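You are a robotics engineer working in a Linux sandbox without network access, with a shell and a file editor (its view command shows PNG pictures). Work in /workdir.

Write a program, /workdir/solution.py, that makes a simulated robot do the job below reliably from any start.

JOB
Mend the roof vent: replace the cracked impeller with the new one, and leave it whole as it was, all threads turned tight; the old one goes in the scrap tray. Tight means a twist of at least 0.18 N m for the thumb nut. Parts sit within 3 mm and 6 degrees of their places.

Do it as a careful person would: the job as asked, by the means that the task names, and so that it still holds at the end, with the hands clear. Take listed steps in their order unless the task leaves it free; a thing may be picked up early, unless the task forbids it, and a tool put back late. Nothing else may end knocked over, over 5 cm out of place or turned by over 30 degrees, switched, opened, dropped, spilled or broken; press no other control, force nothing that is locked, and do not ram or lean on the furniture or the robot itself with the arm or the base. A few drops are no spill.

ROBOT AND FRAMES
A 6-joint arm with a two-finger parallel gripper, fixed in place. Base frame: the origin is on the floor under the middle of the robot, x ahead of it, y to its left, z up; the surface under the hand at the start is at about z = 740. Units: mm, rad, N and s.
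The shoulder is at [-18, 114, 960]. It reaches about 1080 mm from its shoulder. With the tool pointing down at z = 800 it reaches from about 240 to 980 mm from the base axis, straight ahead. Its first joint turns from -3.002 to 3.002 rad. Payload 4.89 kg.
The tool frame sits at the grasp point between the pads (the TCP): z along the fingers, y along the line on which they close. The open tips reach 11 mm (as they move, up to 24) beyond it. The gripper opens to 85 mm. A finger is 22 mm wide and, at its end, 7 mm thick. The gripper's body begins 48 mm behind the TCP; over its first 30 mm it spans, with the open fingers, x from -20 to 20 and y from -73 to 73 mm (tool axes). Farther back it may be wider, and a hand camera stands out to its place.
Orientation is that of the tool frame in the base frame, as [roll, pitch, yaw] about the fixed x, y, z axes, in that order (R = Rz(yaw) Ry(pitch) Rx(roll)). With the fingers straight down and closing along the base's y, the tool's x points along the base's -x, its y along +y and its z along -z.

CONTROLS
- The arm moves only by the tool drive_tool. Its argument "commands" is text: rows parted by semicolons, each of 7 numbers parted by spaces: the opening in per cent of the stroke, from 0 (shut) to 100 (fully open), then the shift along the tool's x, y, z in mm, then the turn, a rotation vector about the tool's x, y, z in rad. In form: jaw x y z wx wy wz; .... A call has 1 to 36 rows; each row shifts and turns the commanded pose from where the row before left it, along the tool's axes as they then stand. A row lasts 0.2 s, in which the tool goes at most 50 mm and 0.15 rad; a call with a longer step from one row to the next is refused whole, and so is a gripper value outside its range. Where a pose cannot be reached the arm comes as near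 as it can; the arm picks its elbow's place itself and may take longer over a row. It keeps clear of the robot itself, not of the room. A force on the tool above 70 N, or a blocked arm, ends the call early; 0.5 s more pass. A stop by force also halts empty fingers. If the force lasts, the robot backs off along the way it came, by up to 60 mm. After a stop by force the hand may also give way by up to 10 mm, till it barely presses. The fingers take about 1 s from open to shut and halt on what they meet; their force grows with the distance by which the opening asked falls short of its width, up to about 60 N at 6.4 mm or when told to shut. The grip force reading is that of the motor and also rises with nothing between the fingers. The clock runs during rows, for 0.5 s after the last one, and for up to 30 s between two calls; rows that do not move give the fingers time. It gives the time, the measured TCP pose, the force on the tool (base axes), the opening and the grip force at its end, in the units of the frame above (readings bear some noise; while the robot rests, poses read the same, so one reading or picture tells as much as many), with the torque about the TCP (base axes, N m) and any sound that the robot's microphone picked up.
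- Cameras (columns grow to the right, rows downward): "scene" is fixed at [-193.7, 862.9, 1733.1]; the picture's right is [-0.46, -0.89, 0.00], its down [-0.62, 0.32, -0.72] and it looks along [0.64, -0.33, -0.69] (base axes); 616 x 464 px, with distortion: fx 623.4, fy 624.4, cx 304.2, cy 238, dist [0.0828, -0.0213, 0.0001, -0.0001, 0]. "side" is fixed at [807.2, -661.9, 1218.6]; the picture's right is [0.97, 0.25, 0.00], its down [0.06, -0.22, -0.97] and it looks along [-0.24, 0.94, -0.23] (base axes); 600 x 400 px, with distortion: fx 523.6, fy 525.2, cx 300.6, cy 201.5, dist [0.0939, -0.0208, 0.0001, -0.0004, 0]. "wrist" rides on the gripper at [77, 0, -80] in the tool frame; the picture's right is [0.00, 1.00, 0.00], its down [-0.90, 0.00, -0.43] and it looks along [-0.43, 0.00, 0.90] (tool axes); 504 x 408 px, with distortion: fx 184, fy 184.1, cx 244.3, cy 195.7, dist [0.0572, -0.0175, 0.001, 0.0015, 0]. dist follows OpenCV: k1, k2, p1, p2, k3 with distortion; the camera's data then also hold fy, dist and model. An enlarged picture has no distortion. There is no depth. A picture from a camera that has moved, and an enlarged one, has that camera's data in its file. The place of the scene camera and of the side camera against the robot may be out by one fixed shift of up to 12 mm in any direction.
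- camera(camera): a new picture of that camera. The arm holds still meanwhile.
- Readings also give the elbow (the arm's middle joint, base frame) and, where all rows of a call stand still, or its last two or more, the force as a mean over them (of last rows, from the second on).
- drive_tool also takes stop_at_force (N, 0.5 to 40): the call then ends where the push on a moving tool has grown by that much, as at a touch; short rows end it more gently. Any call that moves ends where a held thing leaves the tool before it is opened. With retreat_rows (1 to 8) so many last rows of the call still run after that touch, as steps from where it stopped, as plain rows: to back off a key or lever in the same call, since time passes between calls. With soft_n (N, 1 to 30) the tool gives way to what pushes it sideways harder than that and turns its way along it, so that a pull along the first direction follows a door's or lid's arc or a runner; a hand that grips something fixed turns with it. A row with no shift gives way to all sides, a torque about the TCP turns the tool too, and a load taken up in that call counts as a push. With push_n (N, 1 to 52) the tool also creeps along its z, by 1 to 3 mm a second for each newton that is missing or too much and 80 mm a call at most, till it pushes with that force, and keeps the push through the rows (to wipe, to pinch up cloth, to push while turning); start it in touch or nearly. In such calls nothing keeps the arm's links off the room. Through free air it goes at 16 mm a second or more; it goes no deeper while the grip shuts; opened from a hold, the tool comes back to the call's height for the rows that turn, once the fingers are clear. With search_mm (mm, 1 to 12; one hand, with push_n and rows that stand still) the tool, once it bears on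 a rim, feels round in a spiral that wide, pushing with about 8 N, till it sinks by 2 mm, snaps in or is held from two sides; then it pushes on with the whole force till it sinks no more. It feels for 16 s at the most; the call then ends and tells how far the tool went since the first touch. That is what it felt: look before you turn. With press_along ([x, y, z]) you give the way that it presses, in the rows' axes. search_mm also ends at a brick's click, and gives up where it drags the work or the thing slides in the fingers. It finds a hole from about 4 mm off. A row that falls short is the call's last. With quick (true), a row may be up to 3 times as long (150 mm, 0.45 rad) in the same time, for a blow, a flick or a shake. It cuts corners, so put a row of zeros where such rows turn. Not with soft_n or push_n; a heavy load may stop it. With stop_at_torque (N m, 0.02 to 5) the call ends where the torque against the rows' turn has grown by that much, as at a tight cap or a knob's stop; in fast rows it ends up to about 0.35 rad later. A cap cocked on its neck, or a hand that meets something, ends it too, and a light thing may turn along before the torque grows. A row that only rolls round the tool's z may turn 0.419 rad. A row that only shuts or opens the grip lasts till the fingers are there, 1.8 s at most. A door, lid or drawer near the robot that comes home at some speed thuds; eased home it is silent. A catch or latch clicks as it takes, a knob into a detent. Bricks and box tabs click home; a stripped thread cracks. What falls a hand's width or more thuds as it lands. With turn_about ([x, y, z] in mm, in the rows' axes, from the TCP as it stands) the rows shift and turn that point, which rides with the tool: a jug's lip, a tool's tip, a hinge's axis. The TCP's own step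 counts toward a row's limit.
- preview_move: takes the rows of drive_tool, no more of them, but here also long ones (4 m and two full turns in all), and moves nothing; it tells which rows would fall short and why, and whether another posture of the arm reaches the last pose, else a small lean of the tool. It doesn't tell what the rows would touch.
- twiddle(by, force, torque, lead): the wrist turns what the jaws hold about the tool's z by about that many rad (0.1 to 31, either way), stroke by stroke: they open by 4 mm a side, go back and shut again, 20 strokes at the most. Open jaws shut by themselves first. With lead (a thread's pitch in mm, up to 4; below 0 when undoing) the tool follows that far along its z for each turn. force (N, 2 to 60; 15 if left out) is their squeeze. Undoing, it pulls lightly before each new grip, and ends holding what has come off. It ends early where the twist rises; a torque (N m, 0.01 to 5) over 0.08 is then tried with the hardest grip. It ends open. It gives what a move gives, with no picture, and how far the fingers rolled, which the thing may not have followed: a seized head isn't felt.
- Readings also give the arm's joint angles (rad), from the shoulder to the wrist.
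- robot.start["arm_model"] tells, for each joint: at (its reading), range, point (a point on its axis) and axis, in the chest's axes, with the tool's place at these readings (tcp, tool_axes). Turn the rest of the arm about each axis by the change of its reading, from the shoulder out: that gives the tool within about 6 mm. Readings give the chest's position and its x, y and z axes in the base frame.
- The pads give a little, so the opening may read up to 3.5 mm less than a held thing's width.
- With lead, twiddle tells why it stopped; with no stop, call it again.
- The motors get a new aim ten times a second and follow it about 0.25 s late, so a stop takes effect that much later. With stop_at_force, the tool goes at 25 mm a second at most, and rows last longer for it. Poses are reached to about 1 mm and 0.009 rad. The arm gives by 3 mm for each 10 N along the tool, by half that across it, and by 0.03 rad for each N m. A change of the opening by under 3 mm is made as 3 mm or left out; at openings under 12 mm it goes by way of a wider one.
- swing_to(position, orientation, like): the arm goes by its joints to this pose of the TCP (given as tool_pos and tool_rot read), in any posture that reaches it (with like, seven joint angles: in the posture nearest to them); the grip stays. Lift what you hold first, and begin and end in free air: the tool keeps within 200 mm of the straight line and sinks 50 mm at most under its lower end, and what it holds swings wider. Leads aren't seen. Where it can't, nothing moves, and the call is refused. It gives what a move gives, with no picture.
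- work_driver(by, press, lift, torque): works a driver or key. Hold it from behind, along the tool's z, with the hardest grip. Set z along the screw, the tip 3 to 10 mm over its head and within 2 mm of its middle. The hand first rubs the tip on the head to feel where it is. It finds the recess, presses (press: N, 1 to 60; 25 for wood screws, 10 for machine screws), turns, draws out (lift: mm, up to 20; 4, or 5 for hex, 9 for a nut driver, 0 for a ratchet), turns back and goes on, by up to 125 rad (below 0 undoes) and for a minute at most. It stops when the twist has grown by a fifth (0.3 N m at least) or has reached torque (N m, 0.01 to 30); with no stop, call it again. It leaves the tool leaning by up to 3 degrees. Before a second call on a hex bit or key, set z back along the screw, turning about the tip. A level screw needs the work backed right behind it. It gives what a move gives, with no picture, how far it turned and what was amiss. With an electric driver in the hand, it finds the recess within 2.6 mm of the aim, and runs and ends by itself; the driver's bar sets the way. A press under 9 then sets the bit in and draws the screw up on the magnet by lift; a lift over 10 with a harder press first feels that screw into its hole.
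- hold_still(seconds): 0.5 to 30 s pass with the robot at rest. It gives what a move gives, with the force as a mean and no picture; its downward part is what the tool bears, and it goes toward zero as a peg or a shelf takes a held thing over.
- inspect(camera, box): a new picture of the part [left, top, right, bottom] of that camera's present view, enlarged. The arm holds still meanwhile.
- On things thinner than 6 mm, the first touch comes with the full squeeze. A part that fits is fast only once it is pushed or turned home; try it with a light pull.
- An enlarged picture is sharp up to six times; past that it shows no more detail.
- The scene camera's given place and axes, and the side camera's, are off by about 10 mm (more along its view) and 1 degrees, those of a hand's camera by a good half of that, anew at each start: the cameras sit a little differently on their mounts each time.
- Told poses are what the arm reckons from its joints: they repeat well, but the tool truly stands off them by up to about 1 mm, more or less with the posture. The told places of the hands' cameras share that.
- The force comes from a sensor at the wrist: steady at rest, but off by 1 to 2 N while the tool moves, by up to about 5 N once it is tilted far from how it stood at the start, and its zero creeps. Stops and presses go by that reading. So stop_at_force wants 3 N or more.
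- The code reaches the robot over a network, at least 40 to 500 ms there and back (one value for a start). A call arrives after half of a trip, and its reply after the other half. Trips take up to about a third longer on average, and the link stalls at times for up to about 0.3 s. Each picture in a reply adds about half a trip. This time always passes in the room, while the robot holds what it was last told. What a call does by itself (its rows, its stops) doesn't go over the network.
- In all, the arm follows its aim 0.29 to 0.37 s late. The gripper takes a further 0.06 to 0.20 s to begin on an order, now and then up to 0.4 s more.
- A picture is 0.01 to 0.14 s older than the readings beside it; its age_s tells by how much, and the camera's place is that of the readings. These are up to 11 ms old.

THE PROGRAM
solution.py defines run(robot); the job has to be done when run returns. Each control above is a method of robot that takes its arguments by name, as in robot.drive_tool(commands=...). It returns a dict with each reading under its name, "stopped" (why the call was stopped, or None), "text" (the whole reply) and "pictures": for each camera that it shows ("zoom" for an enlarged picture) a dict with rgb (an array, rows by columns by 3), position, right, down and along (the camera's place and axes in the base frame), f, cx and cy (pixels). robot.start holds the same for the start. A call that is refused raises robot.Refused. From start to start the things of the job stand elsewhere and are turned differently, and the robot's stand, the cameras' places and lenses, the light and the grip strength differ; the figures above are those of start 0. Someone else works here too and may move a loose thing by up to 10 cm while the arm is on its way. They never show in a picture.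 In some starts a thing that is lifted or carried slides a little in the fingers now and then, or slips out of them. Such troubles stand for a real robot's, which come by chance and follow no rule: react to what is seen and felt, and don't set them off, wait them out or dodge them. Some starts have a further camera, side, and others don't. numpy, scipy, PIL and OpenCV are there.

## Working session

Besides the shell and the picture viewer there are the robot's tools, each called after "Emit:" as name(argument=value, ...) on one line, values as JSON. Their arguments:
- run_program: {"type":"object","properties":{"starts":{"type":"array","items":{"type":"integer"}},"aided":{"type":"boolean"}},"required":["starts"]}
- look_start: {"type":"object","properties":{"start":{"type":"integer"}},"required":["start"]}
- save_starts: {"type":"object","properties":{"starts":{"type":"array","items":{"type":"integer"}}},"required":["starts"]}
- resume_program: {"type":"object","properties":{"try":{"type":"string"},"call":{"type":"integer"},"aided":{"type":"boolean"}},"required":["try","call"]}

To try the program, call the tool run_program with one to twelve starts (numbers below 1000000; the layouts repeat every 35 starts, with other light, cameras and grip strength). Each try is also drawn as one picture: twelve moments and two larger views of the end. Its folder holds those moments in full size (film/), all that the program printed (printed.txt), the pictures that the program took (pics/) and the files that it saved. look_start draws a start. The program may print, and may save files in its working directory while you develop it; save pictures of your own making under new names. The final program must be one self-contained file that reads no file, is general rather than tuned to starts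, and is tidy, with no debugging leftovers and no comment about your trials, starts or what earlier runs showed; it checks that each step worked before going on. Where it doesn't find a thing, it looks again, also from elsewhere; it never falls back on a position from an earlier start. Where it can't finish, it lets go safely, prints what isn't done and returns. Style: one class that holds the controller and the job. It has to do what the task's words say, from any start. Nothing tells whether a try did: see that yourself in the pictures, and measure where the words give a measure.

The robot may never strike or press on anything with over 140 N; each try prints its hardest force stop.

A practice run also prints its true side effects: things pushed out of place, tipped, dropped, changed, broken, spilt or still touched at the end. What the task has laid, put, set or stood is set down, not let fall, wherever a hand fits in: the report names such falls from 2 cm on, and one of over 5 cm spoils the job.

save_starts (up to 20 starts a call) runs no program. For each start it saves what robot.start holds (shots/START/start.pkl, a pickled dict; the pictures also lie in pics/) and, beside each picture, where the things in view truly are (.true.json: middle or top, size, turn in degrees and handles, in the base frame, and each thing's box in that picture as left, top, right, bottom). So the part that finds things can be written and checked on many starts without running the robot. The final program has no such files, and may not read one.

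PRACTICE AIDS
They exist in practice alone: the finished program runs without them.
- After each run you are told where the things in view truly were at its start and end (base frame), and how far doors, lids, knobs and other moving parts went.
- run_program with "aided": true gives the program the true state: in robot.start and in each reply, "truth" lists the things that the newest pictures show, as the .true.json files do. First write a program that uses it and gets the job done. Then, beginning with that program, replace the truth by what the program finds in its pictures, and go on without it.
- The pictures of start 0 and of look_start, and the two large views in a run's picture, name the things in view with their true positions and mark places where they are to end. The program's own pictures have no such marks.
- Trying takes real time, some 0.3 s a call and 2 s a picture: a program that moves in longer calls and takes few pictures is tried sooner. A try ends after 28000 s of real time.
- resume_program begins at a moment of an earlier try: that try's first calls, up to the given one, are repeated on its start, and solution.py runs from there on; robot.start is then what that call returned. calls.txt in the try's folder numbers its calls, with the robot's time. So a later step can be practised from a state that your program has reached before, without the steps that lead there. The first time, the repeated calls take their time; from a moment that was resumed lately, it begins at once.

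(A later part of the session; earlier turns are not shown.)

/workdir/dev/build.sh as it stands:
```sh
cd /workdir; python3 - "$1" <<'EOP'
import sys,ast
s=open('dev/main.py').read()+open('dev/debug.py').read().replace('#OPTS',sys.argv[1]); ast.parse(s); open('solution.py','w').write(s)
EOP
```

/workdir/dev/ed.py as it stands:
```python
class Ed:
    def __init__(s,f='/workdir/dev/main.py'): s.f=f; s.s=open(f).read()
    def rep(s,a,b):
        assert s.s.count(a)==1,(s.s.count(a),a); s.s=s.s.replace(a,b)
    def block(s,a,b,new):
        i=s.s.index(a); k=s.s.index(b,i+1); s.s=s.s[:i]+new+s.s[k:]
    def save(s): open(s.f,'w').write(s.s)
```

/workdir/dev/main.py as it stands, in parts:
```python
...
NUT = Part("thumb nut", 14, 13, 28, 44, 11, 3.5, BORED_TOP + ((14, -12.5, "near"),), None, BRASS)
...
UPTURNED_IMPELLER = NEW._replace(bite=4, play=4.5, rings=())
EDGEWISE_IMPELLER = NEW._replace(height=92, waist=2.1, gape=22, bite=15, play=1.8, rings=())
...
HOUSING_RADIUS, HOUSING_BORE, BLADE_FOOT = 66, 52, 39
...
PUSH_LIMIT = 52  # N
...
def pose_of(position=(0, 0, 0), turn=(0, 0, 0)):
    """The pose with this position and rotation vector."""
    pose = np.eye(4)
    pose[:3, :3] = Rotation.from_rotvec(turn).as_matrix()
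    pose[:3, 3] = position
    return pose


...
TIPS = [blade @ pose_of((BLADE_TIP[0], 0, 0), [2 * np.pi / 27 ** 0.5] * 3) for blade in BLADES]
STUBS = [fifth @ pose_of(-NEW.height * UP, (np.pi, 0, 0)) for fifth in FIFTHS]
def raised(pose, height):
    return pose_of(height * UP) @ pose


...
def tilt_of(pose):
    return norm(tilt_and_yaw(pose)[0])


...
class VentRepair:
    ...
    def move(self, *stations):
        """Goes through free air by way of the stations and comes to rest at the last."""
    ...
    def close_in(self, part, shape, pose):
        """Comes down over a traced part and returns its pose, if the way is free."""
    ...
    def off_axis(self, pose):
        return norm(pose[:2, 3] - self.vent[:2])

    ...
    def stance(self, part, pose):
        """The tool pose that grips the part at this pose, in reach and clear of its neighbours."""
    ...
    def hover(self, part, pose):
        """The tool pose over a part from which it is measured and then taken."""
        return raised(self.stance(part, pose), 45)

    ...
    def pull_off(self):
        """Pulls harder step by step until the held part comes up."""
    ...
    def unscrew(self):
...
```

Emit:
run_program(starts=[279,282,283,284,285,286], aided=true)

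```text
start 279: the program ran to its end; ended at 997 s after 382 calls; force stops 0; side effects: none; picture: runs/062_start279/film.png
truly, at the start (base frame, mm): new impeller middle [488.0, 707.0, 759.0], turned 69.0 degrees; vent cowl middle [597.0, 577.0, 831.0], turned -45.0 degrees; cracked impeller middle [598.0, 576.0, 795.0], turned -45.0 degrees; scrap top [725.0, 435.0, 744.0], turned -45.0 degrees
truly, at the end (base frame, mm): new impeller middle [596.0, 577.0, 795.0], turned 172.0 degrees; thumb nut middle [408.0, 601.0, 747.0], turned -28.0 degrees; vent cowl middle [404.0, 423.0, 782.0], turned -30.0 degrees; cracked impeller middle [727.0, 432.0, 763.0], turned -58.0 degrees; scrap top [725.0, 435.0, 744.0], turned -45.0 degrees; leaflet middle [705.0, 767.0, 873.0], turned -40.0 degrees; scrap tray middle [725.0, 435.0, 755.0], turned -45.0 degrees; lock collar middle [838.0, 330.0, 748.0], turned -45.0 degrees; lock collar middle [885.0, 377.0, 748.0], turned -45.0 degrees; lock collar middle [792.0, 283.0, 748.0], turned -45.0 degrees; lock collar middle [932.0, 423.0, 748.0], turned -45.0 degrees; yellow valve middle [889.0, 268.0, 779.0], turned -45.0 degrees; blue valve middle [928.0, 306.0, 779.0], turned -45.0 degrees; red valve middle [851.0, 229.0, 779.0], turned -45.0 degrees; valve holder middle [912.0, 290.0, 751.0], turned -45.0 degrees; green valve middle [966.0, 344.0, 779.0], turned -45.0 degrees
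[382 t997.3] new w | r29/z74/58 Bw | r119/z20/180 F[new impeller slipped out of the finge]Fw[new impeller slipped out of the finge]w | r140/z26/13 w | r26/z66/57 Bw DONE

start 282: the program ran to its end; ended at 678 s after 291 calls; force stops 0; side effects: none; picture: runs/062_start282/film.png
truly, at the start (base frame, mm): new impeller middle [538.0, 726.0, 759.0], turned 45.0 degrees; vent cowl middle [704.0, 612.0, 831.0], turned -45.0 degrees; cracked impeller middle [705.0, 611.0, 795.0], turned -45.0 degrees; scrap top [831.0, 470.0, 744.0], turned -45.0 degrees
truly, at the end (base frame, mm): new impeller middle [538.0, 726.0, 759.0], turned 45.0 degrees; vent cowl middle [560.0, 401.0, 782.0], turned -60.0 degrees; cracked impeller middle [832.0, 470.0, 763.0], turned -50.0 degrees; scrap top [831.0, 470.0, 744.0], turned -45.0 degrees; scrap tray middle [831.0, 470.0, 755.0], turned -45.0 degrees; lock collar middle [945.0, 365.0, 748.0], turned -45.0 degrees; lock collar middle [898.0, 318.0, 748.0], turned -45.0 degrees; lock collar middle [991.0, 412.0, 748.0], turned -45.0 degrees; lock collar middle [1038.0, 458.0, 748.0], turned -45.0 degrees; yellow valve middle [996.0, 303.0, 779.0], turned -45.0 degrees; red valve middle [957.0, 264.0, 779.0], turned -45.0 degrees; blue valve middle [1034.0, 341.0, 779.0], turned -45.0 degrees; valve holder middle [1018.0, 325.0, 751.0], turned -45.0 degrees; green valve middle [1072.0, 379.0, 779.0], turned -45.0 degrees; leaflet middle [930.0, 728.0, 873.0], turned -50.0 degrees; bowl seal middle [1216.0, 255.0, 773.0], turned -45.0 degrees
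[291 t677.7] cra o | r30/z67/25 o | r126/z23/10 o | r34/z68/25 o | r126/z22/139 Fo DONE

start 283: the program ran to its end; ended at 1099 s after 406 calls; force stops 0; side effects: none; picture: runs/062_start283/film.png
truly, at the start (base frame, mm): new impeller middle [410.0, 746.0, 759.0], turned 128.0 degrees; vent cowl middle [562.0, 682.0, 831.0], turned -45.0 degrees; cracked impeller middle [563.0, 681.0, 795.0], turned -45.0 degrees; scrap top [689.0, 541.0, 744.0], turned -45.0 degrees
truly, at the end (base frame, mm): new impeller middle [563.0, 681.0, 795.0], turned -45.0 degrees; thumb nut middle [421.0, 594.0, 747.0], turned -38.0 degrees; vent cowl middle [478.0, 455.0, 782.0], turned -45.0 degrees; cracked impeller middle [698.0, 532.0, 763.0], turned -54.0 degrees; scrap top [690.0, 541.0, 744.0], turned -45.0 degrees; scrap tray middle [690.0, 541.0, 755.0], turned -45.0 degrees; leaflet middle [762.0, 849.0, 873.0], turned -30.0 degrees; lock collar middle [803.0, 436.0, 748.0], turned -45.0 degrees; lock collar middle [850.0, 482.0, 748.0], turned -45.0 degrees; lock collar middle [757.0, 389.0, 748.0], turned -45.0 degrees; lock collar middle [897.0, 529.0, 748.0], turned -45.0 degrees; yellow valve middle [854.0, 373.0, 779.0], turned -45.0 degrees; blue valve middle [892.0, 412.0, 779.0], turned -45.0 degrees; red valve middle [816.0, 335.0, 779.0], turned -45.0 degrees; valve holder middle [877.0, 396.0, 751.0], turned -45.0 degrees; green valve middle [931.0, 450.0, 779.0], turned -45.0 degrees
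[406 t1099.0] new w | r125/z23/9 w | r38/z72/122 Bw[new impeller slipped out of the finge]w | r150/z23/175 Fw | r209/z18/180 Fw DONE

start 284: the program ran to its end; ended at 1063 s after 350 calls; force stops 1, the hardest at 82 N; side effects: none; picture: runs/062_start284/film.png
truly, at the start (base frame, mm): new impeller middle [558.0, 758.0, 759.0], turned 161.0 degrees; vent cowl middle [703.0, 612.0, 831.0], turned -45.0 degrees; cracked impeller middle [704.0, 611.0, 795.0], turned -45.0 degrees; scrap top [831.0, 471.0, 744.0], turned -45.0 degrees
truly, at the end (base frame, mm): new impeller middle [558.0, 758.0, 759.0], turned 161.0 degrees; thumb nut middle [548.0, 541.0, 747.0], turned -37.0 degrees; vent cowl middle [596.0, 399.0, 782.0], turned -45.0 degrees; cracked impeller middle [714.0, 583.0, 807.0], turned -159.0 degrees; scrap top [831.0, 471.0, 744.0], turned -45.0 degrees; scrap tray middle [831.0, 471.0, 755.0], turned -45.0 degrees; leaflet middle [872.0, 865.0, 873.0], turned -41.0 degrees; lock collar middle [945.0, 365.0, 748.0], turned -45.0 degrees; lock collar middle [898.0, 319.0, 748.0], turned -45.0 degrees; lock collar middle [991.0, 412.0, 748.0], turned -45.0 degrees; lock collar middle [1038.0, 459.0, 748.0], turned -45.0 degrees; yellow valve middle [995.0, 303.0, 779.0], turned -45.0 degrees; red valve middle [957.0, 265.0, 779.0], turned -45.0 degrees; valve holder middle [1018.0, 326.0, 751.0], turned -45.0 degrees
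[350 t1062.8] cra o | r27/z49/156 F[fingers missed the cracked impeller]F[fingers missed the cracked impeller]F[fingers met something on their way to]F[fingers missed the cracked impeller]F[cracked impeller slipped out of the f]F[fingers missed the cracked impeller]F[fingers missed the cracked impeller]Fo[cracked impeller slipped ou FAILED the cracked impeller did not get to its place

start 285: the program ran to its end; ended at 1290 s after 437 calls; force stops 0; side effects: none; picture: runs/062_start285/film.png
truly, at the start (base frame, mm): new impeller middle [450.0, 483.0, 759.0], turned 97.0 degrees; vent cowl middle [668.0, 506.0, 831.0], turned -45.0 degrees; cracked impeller middle [669.0, 505.0, 795.0], turned -45.0 degrees; scrap top [795.0, 364.0, 744.0], turned -45.0 degrees
truly, at the end (base frame, mm): new impeller middle [509.0, 489.0, 764.0], turned 94.0 degrees; thumb nut middle [546.0, 611.0, 747.0], turned 177.0 degrees; vent cowl middle [540.0, 383.0, 782.0], turned -59.0 degrees; cracked impeller middle [798.0, 361.0, 763.0], turned -58.0 degrees; scrap top [795.0, 364.0, 744.0], turned -45.0 degrees; scrap tray middle [795.0, 364.0, 755.0], turned -45.0 degrees; leaflet middle [861.0, 673.0, 873.0], turned -45.0 degrees
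[437 t1290.0] new w | r2/z55/0 w | r184/z37/42 w | r25/z60/93 B[new impeller slipped out of the finge]F[fingers missed the new impeller]F[new impeller slipped out of the finge]F[new impeller slipped out of the finge]F[fingers met something on their way to]F[fingers met something on their way to]F[fingers met something on their way to]F[fingers met something on FAILED the new impeller did not get to its place

start 286: the program ran to its end; ended at 870 s after 329 calls; force stops 0; side effects: none; picture: runs/062_start286/film.png
truly, at the start (base frame, mm): new impeller middle [510.0, 721.0, 759.0], turned -9.0 degrees; vent cowl middle [668.0, 647.0, 831.0], turned -45.0 degrees; cracked impeller middle [669.0, 646.0, 795.0], turned -45.0 degrees; scrap top [795.0, 506.0, 744.0], turned -45.0 degrees
truly, at the end (base frame, mm): new impeller middle [669.0, 648.0, 795.0], turned 27.0 degrees; thumb nut middle [493.0, 596.0, 747.0], turned -34.0 degrees; vent cowl middle [545.0, 452.0, 782.0], turned -45.0 degrees; cracked impeller middle [798.0, 502.0, 763.0], turned -57.0 degrees; scrap top [796.0, 505.0, 744.0], turned -45.0 degrees; scrap tray middle [796.0, 505.0, 755.0], turned -45.0 degrees; leaflet middle [846.0, 834.0, 873.0], turned -34.0 degrees; lock collar middle [909.0, 400.0, 748.0], turned -45.0 degrees; lock collar middle [956.0, 447.0, 748.0], turned -45.0 degrees; lock collar middle [863.0, 354.0, 748.0], turned -45.0 degrees; lock collar middle [1003.0, 494.0, 748.0], turned -45.0 degrees; yellow valve middle [960.0, 338.0, 779.0], turned -45.0 degrees; blue valve middle [998.0, 376.0, 779.0], turned -45.0 degrees; red valve middle [922.0, 300.0, 779.0], turned -45.0 degrees; valve holder middle [983.0, 361.0, 751.0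], turned -45.0 degrees
[329 t869.4] new w | r201/z20/0 w | r32/z60/98 Bw | r90/z40/47 Bw | r32/z68/26 w DONE
```

```bash
cd /workdir; f=runs/062_start284/log.txt; awk '/DROPPED/{f=1} f' $f | grep -v "MATCH\|TRAY\|travel/move\|OPEN_WAY\|find/jaws\|RECOG" | sed 's/stopped in row/ST/; s/the force on the tool changed.*/touch/' | cut -c1-190 | head -70
```

```text
==== DROPPED o | r27/z49/156
==== BRING cracked impeller sabotage call 149
150 t289.8 let_go/rise/move [660.0, 571.1, 940.1] [-3.142, -0.002, -2.546] F [-0.2, -0.8, 0.5] Tz 0.0 w 42.1
162 t337.0 trace_impeller/close_in/jaws [704.2, 577.4, 910.3] [-3.14, 0.0, -0.574] F [0.4, -1.0, 0.5] Tz 0.0 w 45.2
164 t345.6 close_in/descend/feel [698.1, 597.0, 873.4] [-2.775, 0.086, -2.735] F [0.1, -0.4, 1.4] Tz 0.02 w 45.2
  TAKE cracked impeller STUB [707.44 592.4  806.94] tilt 23.9 yaw -160.7
165 t347.1 take/grasp/move [701.1, 615.1, 869.5] [-2.775, 0.086, -2.735] F [-0.1, -1.2, 0.7] Tz 0.04 w 45.2
166 t351.1 take/grasp/feel [697.6, 598.6, 830.9] [-2.777, 0.084, -2.735] F [-0.2, 0.6, -0.4] Tz 0.04 w 45.2 ST 15: touch
167 t352.9 grasp/close_on/jaws [692.5, 612.7, 827.9] [-2.815, 0.085, -2.716] F [-5.9, 35.7, -2.5] Tz 0.42 w 12.9
168 t354.4 grasp/close_on/jaws [698.4, 599.1, 831.5] [-2.779, 0.088, -2.73] F [0.0, 2.9, 0.4] Tz 0.02 w 44.5
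PRINT Setback: the fingers missed the cracked impeller
169 t355.8 let_go/rise/move [698.7, 597.9, 862.0] [-2.777, 0.086, -2.731] F [0.1, -0.8, 0.9] Tz 0.02 w 44.5
179 t411.0 trace_impeller/close_in/jaws [703.9, 576.9, 910.1] [3.14, -0.004, -0.572] F [0.4, -0.6, 0.2] Tz 0.0 w 44.5
181 t419.6 close_in/descend/feel [695.2, 596.4, 874.6] [-2.77, 0.178, -2.695] F [0.2, -1.1, 1.5] Tz 0.05 w 44.5
PRINT Taking the cracked impeller again
  TAKE cracked impeller STUB [707.62 591.85 807.17] tilt 24.0 yaw -160.9
182 t421.1 take/grasp/move [698.2, 615.2, 870.3] [-2.77, 0.175, -2.704] F [0.1, -1.3, 1.2] Tz 0.05 w 44.5
183 t425.2 take/grasp/feel [694.6, 597.5, 830.6] [-2.772, 0.175, -2.703] F [0.4, -0.1, 1.3] Tz 0.05 w 44.5 ST 15: touch
184 t427.1 grasp/close_on/jaws [688.5, 611.0, 827.9] [-2.812, 0.178, -2.684] F [-7.5, 34.9, -1.4] Tz 0.51 w 12.1
185 t428.6 grasp/close_on/jaws [694.9, 597.6, 831.2] [-2.775, 0.175, -2.704] F [-1.8, 1.2, 3.0] Tz 0.07 w 44.9
PRINT Setback: the fingers missed the cracked impeller
186 t430.0 let_go/rise/move [694.7, 597.2, 862.6] [-2.772, 0.175, -2.704] F [0.5, -0.9, 0.9] Tz 0.02 w 44.5
196 t489.1 trace_impeller/close_in/jaws [705.3, 576.9, 910.1] [3.142, -0.002, -0.567] F [0.3, -0.8, 0.3] Tz 0.0 w 44.5
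198 t497.7 close_in/descend/feel [698.9, 596.6, 873.9] [-2.775, 0.086, -2.718] F [-0.1, -1.0, 1.7] Tz 0.04 w 44.5
PRINT Taking the cracked impeller again
  TAKE cracked impeller STUB [708.5  591.59 807.07] tilt 23.9 yaw -159.7
199 t499.2 take/grasp/move [701.2, 615.2, 869.6] [-2.775, 0.086, -2.718] F [-0.3, -1.4, 1.2] Tz 0.06 w 44.5
200 t503.0 take/grasp/feel [698.7, 599.2, 834.1] [-2.775, 0.086, -2.718] F [-0.3, 0.4, 0.3] Tz 0.04 w 44.5 ST 15: touch
PRINT Setback: the fingers met something on their way to the cracked impeller
201 t504.5 let_go/rise/move [699.5, 599.3, 862.6] [-2.775, 0.086, -2.718] F [0.2, -1.2, 0.8] Tz 0.04 w 44.5
211 t559.9 trace_impeller/close_in/jaws [704.5, 576.8, 910.6] [-3.14, 0.002, -0.567] F [0.2, -1.4, 0.4] Tz -0.01 w 44.5
213 t565.5 close_in/descend/feel [709.4, 589.5, 875.5] [3.086, 0.093, -1.546] F [0.1, -1.1, 0.7] Tz 0.0 w 44.5
PRINT Taking the cracked impeller again
  TAKE cracked impeller STUB [707.86 591.6  807.28] tilt 23.8 yaw -87.8
214 t567.1 take/grasp/move [711.3, 607.4, 872.0] [3.087, 0.092, -1.546] F [-0.3, -1.7, 0.2] Tz -0.01 w 44.5
215 t571.0 take/grasp/feel [710.8, 590.1, 831.6] [3.087, 0.092, -1.546] F [-0.3, -0.6, 0.4] Tz 0.0 w 44.5
216 t573.1 grasp/close_on/jaws [711.8, 589.9, 836.1] [3.093, 0.093, -1.544] F [1.9, -1.8, 8.8] Tz 0.0 w 0.0
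217 t575.3 grasp/close_on/jaws [711.9, 589.8, 835.5] [3.095, 0.093, -1.544] F [0.4, -1.6, 0.5] Tz -0.01 w 44.1
PRINT Setback: the fingers missed the cracked impeller
218 t576.8 let_go/rise/move [710.4, 590.0, 862.2] [3.086, 0.092, -1.546] F [0.3, -0.7, 0.8] Tz 0.01 w 44.1
228 t628.7 trace_impeller/close_in/jaws [708.8, 591.9, 910.5] [3.138, 0.002, -0.556] F [0.2, -1.4, 0.1] Tz 0.01 w 44.1
230 t638.5 close_in/descend/feel [699.9, 601.5, 872.1] [-2.805, 0.421, 3.042] F [-0.6, -1.2, 1.6] Tz 0.12 w 44.1
PRINT Taking the cracked impeller again
  TAKE cracked impeller STUB [708.3  592.52 806.94] tilt 23.7 yaw -13.7
231 t640.0 take/grasp/move [702.1, 619.9, 868.2] [-2.805, 0.421, 3.042] F [-0.3, -1.3, 1.4] Tz 0.1 w 44.1
232 t643.9 take/grasp/feel [700.7, 601.7, 827.8] [-2.808, 0.421, 3.04] F [0.7, 0.6, 3.0] Tz 0.06 w 44.5
233 t649.7 grasp/close_on/jaws [701.1, 608.9, 828.0] [-2.808, 0.436, 3.033] F [10.8, 24.8, -0.1] Tz -0.02 w 30.4
  GRIP cracked impeller False pos [ 0.79 -7.16 26.68] change [0. 0. 0.] rot [0. 0. 0.]
234 t651.1 take/pull_off/rest [701.1, 608.9, 828.0] [-2.808, 0.436, 3.032] F [11.0, 25.0, -0.4] Tz -0.03 w 30.4
235 t653.2 take/pull_off/nudge [701.3, 609.0, 828.3] [-2.812, 0.431, 3.03] F [11.8, 25.2, -11.7] Tz -0.06 w 30.0
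236 t655.2 take/pull_off/nudge [701.5, 609.0, 828.8] [-2.817, 0.426, 3.028] F [12.9, 26.3, -21.4] Tz -0.03 w 30.0
237 t657.3 take/pull_off/nudge [701.6, 608.9, 829.2] [-2.822, 0.419, 3.025] F [14.4, 28.4, -33.4] Tz -0.05 w 29.6
238 t658.9 take/pull_off/nudge [702.0, 614.1, 834.0] [-2.875, 0.429, 3.009] F [-0.2, -1.5, 1.6] Tz 0.1 w 17.2 stops so far: 1, the hardest at 82 N ST 5: the force on the tool passed its limi
PRINT Setback: the cracked impeller slipped out of the fingers
240 t665.4 let_go/rise/move [753.0, 280.0, 866.9] [-2.467, 0.344, -2.578] F [0.5, -1.5, 1.6] Tz 0.09 w 0.0 stops so far: 1, the hardest at 82 N
241 t666.8 rise/move/rest [753.1, 280.0, 866.8] [-2.467, 0.344, -2.578] F [0.3, -1.6, 1.5] Tz 0.11 w 0.0 stops so far: 1, the hardest at 82 N
242 t668.3 let_go/rise/move [753.7, 280.2, 862.1] [-2.477, 0.361, -2.58] F [-0.2, -1.5, 1.9] Tz 0.14 w 0.0 stops so far: 1, the hardest at 82 N
271 t801.4 trace_impeller/close_in/jaws [728.5, 583.8, 910.4] [3.142, 0.0, -0.576] F [0.7, -0.9, 0.5] Tz 0.03 w 44.5 stops so far: 1, the hardest at 82 N
273 t809.6 close_in/descend/feel [724.2, 600.2, 872.3] [-3.04, 0.112, -2.747] F [0.4, -0.6, 0.7] Tz 0.04 w 44.5 stops so far: 1, the hardest at 82 N
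PRINT Taking the cracked impeller again
  TAKE cracked impeller STUB [722.37 597.4  807.44] tilt 23.7 yaw 21.8
274 t811.1 take/grasp/move [715.0, 615.5, 869.1] [-3.04, 0.112, -2.745] F [0.2, -1.1, 1.1] Tz 0.04 w 44.5 stops so far: 1, the hardest at 82 N
275 t814.9 take/grasp/feel [724.3, 599.9, 828.5] [-3.037, 0.113, -2.747] F [0.2, -1.5, 3.6] Tz 0.03 w 44.5 stops so far: 1, the hardest at 82 N
276 t816.7 grasp/close_on/jaws [724.6, 601.7, 833.9] [-3.033, 0.122, -2.746] F [-0.1, -1.6, 1.0] Tz 0.05 w 0.0 stops so far: 1, the hardest at 82 N ST 1: the held thing left the tool; the co
277 t818.4 grasp/close_on/jaws [724.8, 602.0, 834.9] [-3.035, 0.124, -2.745] F [0.3, -1.6, 0.9] Tz 0.05 w 44.5 stops so far: 1, the hardest at 82 N
PRINT Setback: the fingers missed the cracked impeller
278 t819.8 let_go/rise/move [724.8, 601.9, 863.5] [-3.035, 0.124, -2.745] F [-0.1, -0.7, 0.9] Tz 0.02 w 44.5 stops so far: 1, the hardest at 82 N
288 t870.3 trace_impeller/close_in/jaws [739.2, 596.1, 911.0] [-3.1, -0.016, -0.569] F [-0.1, -1.0, 0.7] Tz 0.0 w 44.5 stops so far: 1, the hardest at 82 N
290 t875.5 close_in/descend/feel [723.8, 605.7, 875.4] [-2.969, -0.086, -1.098] F [-0.3, -1.4, 1.5] Tz 0.06 w 44.5 stops so far: 1, the hardest at 82 N
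PRINT Taking the cracked impeller again
```

```bash
cd /workdir; f=runs/062_start285/log.txt; awk '/DROPPED/{n++} n>=3' $f | grep -v "MATCH\|TRAY\|scout/travel/move\|circle/travel\|OPEN_WAY\|find/jaws\|RECOG\|close_in\|Taking" | sed 's/stopped in row/ST/; s/the force on the tool changed.*/touch/' | cut -c1-170 | head -64
```

```text
==== DROPPED w | r25/z60/93
==== BRING new impeller sabotage call 244
245 t507.9 let_go/rise/move [622.9, 467.5, 939.0] [3.14, 0.0, -2.63] F [1.4, 0.2, -0.2] Tz 0.0 w 41.6
246 t510.1 stand_back/travel/move [553.8, 409.9, 1019.6] [-3.136, -0.006, -2.656] F [1.4, 0.6, 0.0] Tz -0.02 w 41.6
258 t571.0 descend/travel/move [634.7, 512.2, 909.8] [3.14, 0.0, -1.079] F [0.8, -0.7, 0.2] Tz -0.03 w 21.8
  TAKE new impeller TIP [637.59 507.91 845.53] tilt 2.8 yaw -61.7
260 t574.1 take/grasp/move [637.1, 512.2, 899.0] [3.14, 0.0, -1.079] F [1.0, 0.0, 0.0] Tz -0.01 w 21.8
261 t578.1 take/grasp/feel [636.0, 512.1, 854.5] [3.14, -0.002, -1.079] F [0.4, 0.5, -0.6] Tz -0.01 w 21.8
262 t579.9 grasp/close_on/jaws [634.6, 511.7, 854.4] [3.133, 0.0, -1.08] F [-2.5, 0.3, 0.6] Tz -0.06 w 1.9
  GRIP new impeller False pos [ 4.75 -0.93  8.87] change [0. 0. 0.] rot [0. 0. 0.]
263 t581.4 take/pull_off/rest [634.5, 511.8, 854.4] [3.133, 0.0, -1.08] F [-2.6, 0.2, 0.8] Tz -0.06 w 1.9
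264 t583.6 take/pull_off/nudge [634.7, 511.6, 860.8] [3.133, 0.002, -1.08] F [-2.7, -0.8, -1.3] Tz -0.05 w 1.9
265 t585.6 topple/travel/move [624.8, 514.2, 939.0] [-3.131, -0.038, -1.16] F [1.1, 0.2, 0.0] Tz -0.02 w 0.0 ST 6: the held thing left the tool; the commanded pose is now
PRINT Setback: the new impeller slipped out of the fingers
266 t587.2 let_go/rise/move [624.5, 514.4, 938.8] [-3.133, -0.038, -1.159] F [0.6, 0.1, -0.2] Tz -0.03 w 0.0
276 t637.0 lookouts/travel/move [599.6, 448.1, 940.4] [-3.138, 0.0, -2.64] F [0.8, 0.8, -1.1] Tz -0.02 w 44.5
289 t701.7 descend/travel/move [479.8, 527.8, 909.7] [-2.59, -0.236, -1.735] F [3.4, -0.8, 0.8] Tz -0.08 w 44.5
  TAKE new impeller STUB [489.27 522.34 778.79] tilt 34.2 yaw 84.2
291 t707.0 take/grasp/move [458.5, 540.9, 833.2] [-2.592, -0.238, -1.742] F [3.5, -1.3, -0.7] Tz -0.05 w 44.5
292 t711.2 take/grasp/feel [480.4, 528.8, 795.8] [-2.592, -0.238, -1.742] F [2.1, -0.5, 0.3] Tz -0.04 w 44.5
293 t713.6 grasp/close_on/jaws [480.3, 528.9, 795.8] [-2.592, -0.238, -1.742] F [2.1, -1.5, -0.5] Tz 0.02 w 0.0
294 t715.4 grasp/close_on/jaws [480.3, 528.9, 795.9] [-2.592, -0.238, -1.742] F [2.2, -1.3, -0.7] Tz 0.0 w 44.5
PRINT Setback: the fingers missed the new impeller
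295 t717.1 let_go/rise/move [480.3, 528.7, 862.8] [-2.592, -0.236, -1.742] F [2.6, -1.5, -0.4] Tz 0.0 w 44.5
306 t763.9 descend/travel/move [512.6, 511.3, 910.1] [-3.141, 0.002, -1.658] F [1.0, -0.2, 0.1] Tz -0.01 w 44.5
  TAKE new impeller STUB [512.92 511.03 778.23] tilt 0.7 yaw 85.0
308 t769.3 take/grasp/move [512.8, 511.0, 843.4] [-3.141, 0.002, -1.656] F [0.8, 0.6, 0.0] Tz -0.01 w 44.5
309 t773.5 take/grasp/feel [513.5, 510.9, 798.3] [-3.141, 0.002, -1.656] F [0.8, 0.1, 0.3] Tz -0.01 w 44.5
310 t775.2 grasp/close_on/jaws [513.6, 510.9, 798.5] [-3.141, 0.002, -1.656] F [0.7, 0.2, 0.2] Tz -0.01 w 27.2
  GRIP new impeller False pos [-0.03  0.7  20.27] change [0. 0. 0.] rot [0. 0. 0.]
311 t777.2 lean_over/travel/move [496.8, 513.4, 896.3] [-3.044, 0.011, -1.64] F [1.7, -0.7, -0.5] Tz 0.01 w 0.0 ST 6: the held thing left the tool; the commanded pose is 
PRINT Setback: the new impeller slipped out of the fingers
312 t778.8 let_go/rise/move [496.6, 513.4, 896.3] [-3.042, 0.01, -1.641] F [1.7, -1.3, -0.4] Tz 0.03 w 0.0
323 t829.8 descend/travel/move [484.3, 530.5, 909.3] [-2.934, 0.7, 2.962] F [3.3, -1.6, -0.8] Tz 0.0 w 43.5
  TAKE new impeller STUB [495.79 524.45 776.59] tilt 41.6 yaw -14.6
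325 t835.3 take/grasp/move [458.4, 544.8, 823.7] [-2.934, 0.7, 2.963] F [3.7, -1.7, 0.7] Tz -0.01 w 43.5
326 t839.3 take/grasp/feel [484.1, 530.4, 790.3] [-2.934, 0.7, 2.962] F [2.0, -1.6, -0.3] Tz 0.07 w 43.5
327 t841.0 grasp/close_on/jaws [483.9, 530.5, 790.6] [-2.932, 0.7, 2.964] F [2.5, -2.1, 1.0] Tz 0.07 w 28.2
  GRIP new impeller False pos [-0.74  0.17 19.33] change [0. 0. 0.] rot [0. 0. 0.]
328 t848.3 lean_over/travel/move [390.4, 525.5, 806.2] [-2.417, 0.037, -1.531] F [2.9, -2.0, 0.3] Tz 0.27 w 28.2
329 t851.7 lean_over/lay_down/feel [391.0, 525.5, 792.6] [-2.417, 0.037, -1.531] F [2.7, -0.9, 0.8] Tz 0.19 w 28.2 ST 13: touch
330 t853.3 lay_down/release/jaws [391.0, 525.4, 792.6] [-2.417, 0.037, -1.531] F [2.6, -1.4, 0.4] Tz 0.21 w 41.6
331 t855.0 lean_over/lay_down/move [364.8, 522.8, 822.7] [-2.417, 0.037, -1.531] F [2.9, -1.9, -1.9] Tz 0.22 w 41.6
332 t856.6 bring/lean_over/jaws [364.9, 522.8, 822.7] [-2.417, 0.037, -1.531] F [3.0, -1.9, -1.6] Tz 0.23 w 21.8
333 t862.8 bring/lean_over/move [448.6, 544.8, 849.9] [2.278, 0.178, -0.998] F [0.6, 1.2, 1.0] Tz 0.01 w 21.8
334 t864.6 lean_over/grasp/move [480.2, 559.7, 833.2] [2.27, 0.173, -0.998] F [-0.1, 0.9, 1.2] Tz 0.05 w 21.8
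335 t868.5 lean_over/grasp/feel [448.5, 545.0, 805.1] [2.27, 0.173, -0.998] F [0.7, 0.7, 1.2] Tz 0.0 w 21.8
336 t870.3 grasp/close_on/jaws [448.5, 545.0, 805.1] [2.273, 0.173, -0.998] F [0.8, 0.7, 1.4] Tz -0.01 w 1.9
  GRIP new impeller False pos [-0.68 -0.02  8.9 ] change [0. 0. 0.] rot [0. 0. 0.]
337 t873.4 topple/travel/move [445.6, 545.3, 902.5] [2.529, -0.213, -1.197] F [1.4, 1.4, 1.3] Tz -0.04 w 0.0 heard: thud ST 12: the held thing left the tool; the commande
PRINT Setback: the new impeller slipped out of the fingers
338 t875.0 let_go/rise/move [445.4, 545.3, 902.2] [2.529, -0.213, -1.195] F [1.5, 1.0, 1.3] Tz -0.05 w 0.0
348 t925.2 lookouts/travel/move [599.6, 448.3, 939.2] [3.138, 0.0, -2.639] F [0.5, -0.3, -0.3] Tz 0.01 w 44.2
360 t981.7 descend/travel/move [491.2, 473.2, 909.9] [2.754, 0.344, 2.672] F [1.6, -0.4, -0.1] Tz 0.11 w 44.2
  TAKE new impeller STUB [506.32 476.33 777.06] tilt 41.8 yaw 161.3
362 t987.2 take/grasp/move [483.9, 444.1, 831.3] [2.754, 0.344, 2.672] F [1.5, -0.6, -0.1] Tz 0.11 w 44.2
363 t989.7 take/grasp/feel [487.4, 456.9, 818.4] [2.754, 0.344, 2.672] F [1.8, -0.7, 0.2] Tz 0.16 w 44.2 ST 9: touch
PRINT Setback: the fingers met something on their way to the new impeller
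364 t991.5 let_go/rise/move [486.9, 455.8, 862.0] [2.754, 0.344, 2.672] F [1.7, -1.6, -0.8] Tz 0.17 w 44.2
375 t1042.2 descend/travel/move [505.8, 473.8, 909.9] [2.988, 0.096, -2.846] F [1.1, 0.4, -0.3] Tz 0.03 w 44.2
  TAKE new impeller STUB [506.14 476.26 777.18] tilt 41.8 yaw 17.3
377 t1047.7 take/grasp/move [497.5, 445.6, 830.8] [2.988, 0.098, -2.846] F [0.8, 0.1, 0.2] Tz 0.03 w 44.2
378 t1049.5 take/grasp/feel [499.1, 451.9, 823.6] [2.99, 0.096, -2.847] F [0.6, 0.3, 0.9] Tz 0.02 w 44.2 ST 5: touch
PRINT Setback: the fingers met something on their way to the new impeller
```

```bash
cd /workdir/dev; python3 - <<'E'
from ed import Ed
e=Ed()
e.rep("NEW._replace(bite=4, play=4.5, rings=())","NEW._replace(bite=5.5, play=5, rings=())")
e.rep("ATTEMPTS = 9","ATTEMPTS = 14")
e.block('''        if tilt_of(fit.pose) < 0.8:
            return self.close_in(part, part, fit.pose)''','''    def trace_nut''','''        holds = [(part, fit.pose), (EDGEWISE_IMPELLER, min(fit.pose @ TIPS, key=tilt_of)),
                 (UPTURNED_IMPELLER, fit.pose @ STUBS[0])]
        shape, pose = min(holds, key=lambda hold: (tilt_of(hold[1]) > 0.97,
                                                   self.holds_tried.count(hold[0])))
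        self.holds_tried.append(shape)
        return self.close_in(part, shape, pose)

''')
e.rep('''        """Measures an impeller, however it lies, in the best of three views."""''','''        """Measures an impeller in the best of three views and picks a hold that is not too flat."""''')
e.rep('''        self.snags = []  # where the fingertips have met something
''','''        self.snags = []  # where the fingertips have met something
        self.holds_tried = []  # the shapes chosen for a tumbled impeller since the last grip
''')
e.rep('''        self.held, self.grip = part, inv(self.tool) @ self.where[part]
''','''        self.held, self.grip = part, inv(self.tool) @ self.where[part]
        self.holds_tried = []
''')
e.rep('''        if not shape.rings:
            rolls = wrap''','''        if shape == UPTURNED_IMPELLER:
            shortfalls = [0]
        elif not shape.rings:
            rolls = wrap''')
e.rep('''        return raised(self.stance(part, pose), 45)''','''        return pose_of(45 * pose[:3, 2]) @ self.stance(part, pose)''')
e.rep('''        pose = self.where[part]
        goal = self.stance(part, pose)
        self.move(pose_of(45 * pose[:3, 2]) @ goal)
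''','''        goal = self.stance(part, self.where[part])
        self.move(pose_of(45 * self.where[part][:3, 2]) @ goal)
''')
e.rep('''        if part == NUT and self.off_axis(self.where[part]) < 5:
            self.unscrew()
        elif part != NUT and self.off_axis(self.where[part]) < HOUSING_BORE:
            self.pull_off()
''','''        off_axis = self.off_axis(self.where[part])
        if part == NUT and off_axis < 5:
            self.unscrew()
        elif part != NUT and off_axis < HOUSING_BORE:
            self.pull_off(PUSH_LIMIT if off_axis < 5 else 15)
''')
e.rep('''    def pull_off(self):
        """Pulls harder step by step until the held part comes up."""''','''    def pull_off(self, limit):
        """Pulls harder step by step, up to the limit, until the held part comes up."""''')
e.rep("while self.thrust > slack - PUSH_LIMIT and","while self.thrust > slack - limit and")
e.rep('''        self.move(raised(self.aim, 40), self.hover(part, self.where[part]))
''','''        hover = self.hover(part, self.where[part])
        self.move(raised(self.aim, 40), raised(hover, 20), hover)
''')
e.save()
E
awk 'length>100' main.py; cd ..; sh dev/build.sh "EXP='righted'; MAXDROP=4"
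```

```text
(no output)
```

Emit:
run_program(starts=[284,285,287,288,289,290,291,292], aided=true)

```text
start 284: the program ran to its end; ended at 1258 s after 407 calls; force stops 0; side effects: none; picture: runs/063_start284/film.png
truly, at the start (base frame, mm): new impeller middle [558.0, 758.0, 759.0], turned 161.0 degrees; vent cowl middle [703.0, 612.0, 831.0], turned -45.0 degrees; cracked impeller middle [704.0, 611.0, 795.0], turned -45.0 degrees; scrap top [831.0, 471.0, 744.0], turned -45.0 degrees
truly, at the end (base frame, mm): new impeller middle [558.0, 758.0, 759.0], turned 161.0 degrees; thumb nut middle [548.0, 542.0, 747.0], turned -38.0 degrees; vent cowl middle [599.0, 364.0, 782.0], turned -117.0 degrees; cracked impeller middle [832.0, 474.0, 763.0], turned 30.0 degrees; scrap top [831.0, 471.0, 744.0], turned -45.0 degrees; scrap tray middle [831.0, 471.0, 755.0], turned -45.0 degrees; lock collar middle [945.0, 365.0, 748.0], turned -45.0 degrees; lock collar middle [898.0, 319.0, 748.0], turned -45.0 degrees; lock collar middle [991.0, 412.0, 748.0], turned -45.0 degrees; lock collar middle [1038.0, 459.0, 748.0], turned -45.0 degrees; yellow valve middle [995.0, 303.0, 779.0], turned -45.0 degrees; red valve middle [957.0, 265.0, 779.0], turned -45.0 degrees; blue valve middle [1034.0, 341.0, 779.0], turned -45.0 degrees; valve holder middle [1018.0, 326.0, 751.0], turned -45.0 degrees; leaflet middle [872.0, 865.0, 873.0], turned -41.0 degrees; bowl seal middle [1216.0, 255.0, 773.0], turned -45.0 degrees
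[407 t1256.0] cra o | r31/z59/93 Bo | r199/z23/139 Bo | r136/z22/9 o | r204/z19/0 o DONE

start 285: the program ran to its end; ended at 1169 s after 427 calls; force stops 0; side effects: none; picture: runs/063_start285/film.png
truly, at the start (base frame, mm): new impeller middle [450.0, 483.0, 759.0], turned 97.0 degrees; vent cowl middle [668.0, 506.0, 831.0], turned -45.0 degrees; cracked impeller middle [669.0, 505.0, 795.0], turned -45.0 degrees; scrap top [795.0, 364.0, 744.0], turned -45.0 degrees
truly, at the end (base frame, mm): new impeller middle [668.0, 508.0, 795.0], turned 100.0 degrees; thumb nut middle [553.0, 618.0, 747.0], turned -28.0 degrees; vent cowl middle [543.0, 312.0, 782.0], turned -39.0 degrees; cracked impeller middle [798.0, 362.0, 763.0], turned -58.0 degrees; scrap top [795.0, 364.0, 744.0], turned -45.0 degrees; scrap tray middle [795.0, 364.0, 755.0], turned -45.0 degrees; leaflet middle [861.0, 673.0, 873.0], turned -45.0 degrees; lock collar middle [909.0, 259.0, 748.0], turned -45.0 degrees; lock collar middle [956.0, 306.0, 748.0], turned -45.0 degrees; lock collar middle [863.0, 212.0, 748.0], turned -45.0 degrees; lock collar middle [1003.0, 353.0, 748.0], turned -45.0 degrees; yellow valve middle [960.0, 197.0, 779.0], turned -45.0 degrees; blue valve middle [998.0, 235.0, 779.0], turned -45.0 degrees; red valve middle [922.0, 159.0, 779.0], turned -45.0 degrees; valve holder middle [983.0, 220.0, 751.0], turned -45.0 degrees; green valve middle [1037.0, 273.0, 779.0], turned -45.0 degrees
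[427 t1168.5] new w | r34/z62/93 Bw | r236/z19/0 w | r30/z60/94 Bw | r142/z23/139 B[fingers met something on their way to]F[new impeller slipped out of the finge]w[new impeller did not go onto the vent]F[new impeller slipped out of the finge]Bw DONE

start 287: the program ran to its end; ended at 556 s after 256 calls; force stops 0; side effects: none; picture: runs/063_start287/film.png
truly, at the start (base frame, mm): new impeller middle [509.0, 692.0, 759.0], turned 0.0 degrees; vent cowl middle [704.0, 612.0, 831.0], turned -45.0 degrees; cracked impeller middle [705.0, 611.0, 795.0], turned -45.0 degrees; scrap top [831.0, 470.0, 744.0], turned -45.0 degrees
truly, at the end (base frame, mm): 
[256 t554.9] new w[new impeller slipped out of the finge]w | r120/z22/10 gone

start 288: the program ran to its end; ended at 635 s after 297 calls; force stops 0; side effects: none; picture: runs/063_start288/film.png
truly, at the start (base frame, mm): new impeller middle [529.0, 698.0, 759.0], turned 96.0 degrees; vent cowl middle [704.0, 612.0, 831.0], turned -45.0 degrees; cracked impeller middle [705.0, 611.0, 795.0], turned -45.0 degrees; scrap top [831.0, 470.0, 744.0], turned -45.0 degrees
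truly, at the end (base frame, mm): new impeller middle [705.0, 611.0, 795.0], turned -44.0 degrees; thumb nut middle [527.0, 563.0, 747.0], turned -35.0 degrees; vent cowl middle [555.0, 410.0, 782.0], turned -44.0 degrees; cracked impeller middle [833.0, 466.0, 763.0], turned -54.0 degrees; scrap top [831.0, 470.0, 744.0], turned -45.0 degrees; leaflet middle [824.0, 806.0, 873.0], turned -39.0 degrees; scrap tray middle [831.0, 470.0, 755.0], turned -45.0 degrees; lock collar middle [945.0, 365.0, 748.0], turned -45.0 degrees; lock collar middle [991.0, 412.0, 748.0], turned -45.0 degrees; lock collar middle [898.0, 318.0, 748.0], turned -45.0 degrees; lock collar middle [1038.0, 458.0, 748.0], turned -45.0 degrees; yellow valve middle [996.0, 303.0, 779.0], turned -45.0 degrees; blue valve middle [1034.0, 341.0, 779.0], turned -45.0 degrees; red valve middle [957.0, 264.0, 779.0], turned -45.0 degrees; valve holder middle [1018.0, 325.0, 751.0], turned -45.0 degrees; green valve middle [1072.0, 379.0, 779.0], turned -45.0 degrees
[297 t634.6] new w | r161/z18/0 w | r32/z63/96 B[new impeller slipped out of the finge]Bw | r128/z22/10 w | r146/z18/0 w DONE

start 289: the program ran to its end; ended at 1818 s after 582 calls; force stops 0; side effects: none; picture: runs/063_start289/film.png
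truly, at the start (base frame, mm): new impeller middle [538.0, 690.0, 759.0], turned 29.0 degrees; vent cowl middle [704.0, 612.0, 831.0], turned -45.0 degrees; cracked impeller middle [705.0, 611.0, 795.0], turned -45.0 degrees; scrap top [831.0, 470.0, 744.0], turned -45.0 degrees
truly, at the end (base frame, mm): new impeller middle [538.0, 690.0, 759.0], turned 29.0 degrees; thumb nut middle [521.0, 571.0, 747.0], turned -34.0 degrees; vent cowl middle [551.0, 436.0, 782.0], turned -47.0 degrees; cracked impeller middle [836.0, 460.0, 763.0], turned 6.0 degrees; scrap top [837.0, 462.0, 744.0], turned -44.0 degrees; scrap tray middle [837.0, 462.0, 755.0], turned -44.0 degrees; lock collar middle [945.0, 365.0, 748.0], turned -45.0 degrees; lock collar middle [898.0, 318.0, 748.0], turned -45.0 degrees; lock collar middle [991.0, 412.0, 748.0], turned -45.0 degrees; lock collar middle [1038.0, 458.0, 748.0], turned -45.0 degrees; yellow valve middle [996.0, 303.0, 779.0], turned -45.0 degrees; red valve middle [957.0, 264.0, 779.0], turned -45.0 degrees; blue valve middle [1034.0, 341.0, 779.0], turned -45.0 degrees; valve holder middle [1018.0, 325.0, 751.0], turned -45.0 degrees; green valve middle [1072.0, 379.0, 779.0], turned -45.0 degrees; leaflet middle [929.0, 779.0, 873.0], turned -51.0 degrees
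[582 t1817.1] cra o | r187/z19/180 F[cracked impeller slipped out of the f]F[cracked impeller slipped out of the f]B[cracked impeller slipped out of the f]Bo | r209/z19/0 o | r83/z38/123 B[fingers missed the cracked impeller]B[fingers missed the cracked impeller]B[fingers missed the cracked impeller]B[fingers missed the cracked impeller]B[fingers missed the cracked impeller]B[fingers  | r31/z67/33 o DONE

start 290: the program ran to its end; ended at 760 s after 320 calls; force stops 0; side effects: none; picture: runs/063_start290/film.png
truly, at the start (base frame, mm): new impeller middle [362.0, 549.0, 759.0], turned 41.0 degrees; vent cowl middle [598.0, 647.0, 831.0], turned -45.0 degrees; cracked impeller middle [598.0, 646.0, 795.0], turned -45.0 degrees; scrap top [725.0, 506.0, 744.0], turned -45.0 degrees
truly, at the end (base frame, mm): new impeller middle [598.0, 646.0, 795.0], turned -44.0 degrees; thumb nut middle [472.0, 743.0, 747.0], turned -28.0 degrees; vent cowl middle [489.0, 396.0, 782.0], turned 16.0 degrees; cracked impeller middle [728.0, 502.0, 763.0], turned -58.0 degrees; scrap top [725.0, 506.0, 744.0], turned -45.0 degrees; scrap tray middle [725.0, 506.0, 755.0], turned -45.0 degrees; leaflet middle [739.0, 866.0, 873.0], turned -40.0 degrees; lock collar middle [839.0, 400.0, 748.0], turned -45.0 degrees; lock collar middle [885.0, 447.0, 748.0], turned -45.0 degrees; lock collar middle [792.0, 354.0, 748.0], turned -45.0 degrees; lock collar middle [932.0, 494.0, 748.0], turned -45.0 degrees; yellow valve middle [890.0, 338.0, 779.0], turned -45.0 degrees; blue valve middle [928.0, 376.0, 779.0], turned -45.0 degrees; red valve middle [851.0, 300.0, 779.0], turned -45.0 degrees; valve holder middle [912.0, 361.0, 751.0], turned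 -45.0 degrees; green valve middle [966.0, 414.0, 779.0], turned -45.0 degrees
[320 t760.0] new w | r136/z25/13 w | r178/z22/146 Fw | r33/z68/26 w | r163/z19/0 w DONE

start 291: the program ran to its end; ended at 683 s after 303 calls; force stops 0; side effects: none; picture: runs/063_start291/film.png
truly, at the start (base frame, mm): new impeller middle [452.0, 632.0, 759.0], turned -104.0 degrees; vent cowl middle [597.0, 506.0, 831.0], turned -45.0 degrees; cracked impeller middle [598.0, 505.0, 795.0], turned -45.0 degrees; scrap top [725.0, 364.0, 744.0], turned -45.0 degrees; lock collar middle [792.0, 212.0, 748.0], turned -45.0 degrees; red valve middle [851.0, 159.0, 779.0], turned -45.0 degrees
truly, at the end (base frame, mm): new impeller middle [596.0, 506.0, 795.0], turned 171.0 degrees; thumb nut middle [409.0, 481.0, 747.0], turned -32.0 degrees; vent cowl middle [438.0, 320.0, 782.0], turned -4.0 degrees; cracked impeller middle [725.0, 360.0, 763.0], turned -59.0 degrees; scrap top [725.0, 364.0, 744.0], turned -45.0 degrees; scrap tray middle [725.0, 364.0, 755.0], turned -45.0 degrees; leaflet middle [844.0, 648.0, 873.0], turned -36.0 degrees; lock collar middle [839.0, 259.0, 748.0], turned -45.0 degrees; lock collar middle [885.0, 306.0, 748.0], turned -45.0 degrees; lock collar middle [792.0, 212.0, 748.0], turned -45.0 degrees; lock collar middle [932.0, 353.0, 748.0], turned -45.0 degrees; yellow valve middle [889.0, 197.0, 779.0], turned -45.0 degrees; blue valve middle [928.0, 235.0, 779.0], turned -45.0 degrees; red valve middle [851.0, 159.0, 779.0], turned -45.0 degrees; valve holder middle [912.0, 220.0, 751.0], turned -45.0 degrees; green valve middle [966.0, 273.0, 779.0], turned -45.0 degrees
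[303 t683.3] new w | r255/z18/0 w | r189/z18/0 w | r189/z18/0 w | r160/z18/0 w DONE

start 292: the program ran to its end; ended at 824 s after 320 calls; force stops 0; side effects: none; picture: runs/063_start292/film.png
truly, at the start (base frame, mm): new impeller middle [500.0, 657.0, 759.0], turned 37.0 degrees; vent cowl middle [668.0, 576.0, 831.0], turned -45.0 degrees; cracked impeller middle [669.0, 575.0, 795.0], turned -45.0 degrees; scrap top [795.0, 435.0, 744.0], turned -45.0 degrees
truly, at the end (base frame, mm): new impeller middle [500.0, 657.0, 759.0], turned 37.0 degrees; thumb nut middle [499.0, 519.0, 747.0], turned -31.0 degrees; vent cowl middle [550.0, 358.0, 782.0], turned -82.0 degrees; cracked impeller middle [802.0, 437.0, 763.0], turned 46.0 degrees; scrap top [795.0, 435.0, 744.0], turned -45.0 degrees; scrap tray middle [795.0, 435.0, 755.0], turned -45.0 degrees; lock collar middle [909.0, 330.0, 748.0], turned -45.0 degrees; lock collar middle [863.0, 283.0, 748.0], turned -45.0 degrees; lock collar middle [956.0, 376.0, 748.0], turned -45.0 degrees; lock collar middle [1003.0, 423.0, 748.0], turned -45.0 degrees; yellow valve middle [960.0, 267.0, 779.0], turned -45.0 degrees; blue valve middle [998.0, 305.0, 779.0], turned -45.0 degrees; red valve middle [922.0, 229.0, 779.0], turned -45.0 degrees; valve holder middle [983.0, 290.0, 751.0], turned -45.0 degrees; green valve middle [1037.0, 344.0, 779.0], turned -45.0 degrees; leaflet middle [792.0, 760.0, 873.0], turned -43.0 degrees
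[320 t823.2] cra o | r175/z19/180 Fo | r139/z25/13 o | r31/z64/90 Bo | r145/z19/0 o DONE
```

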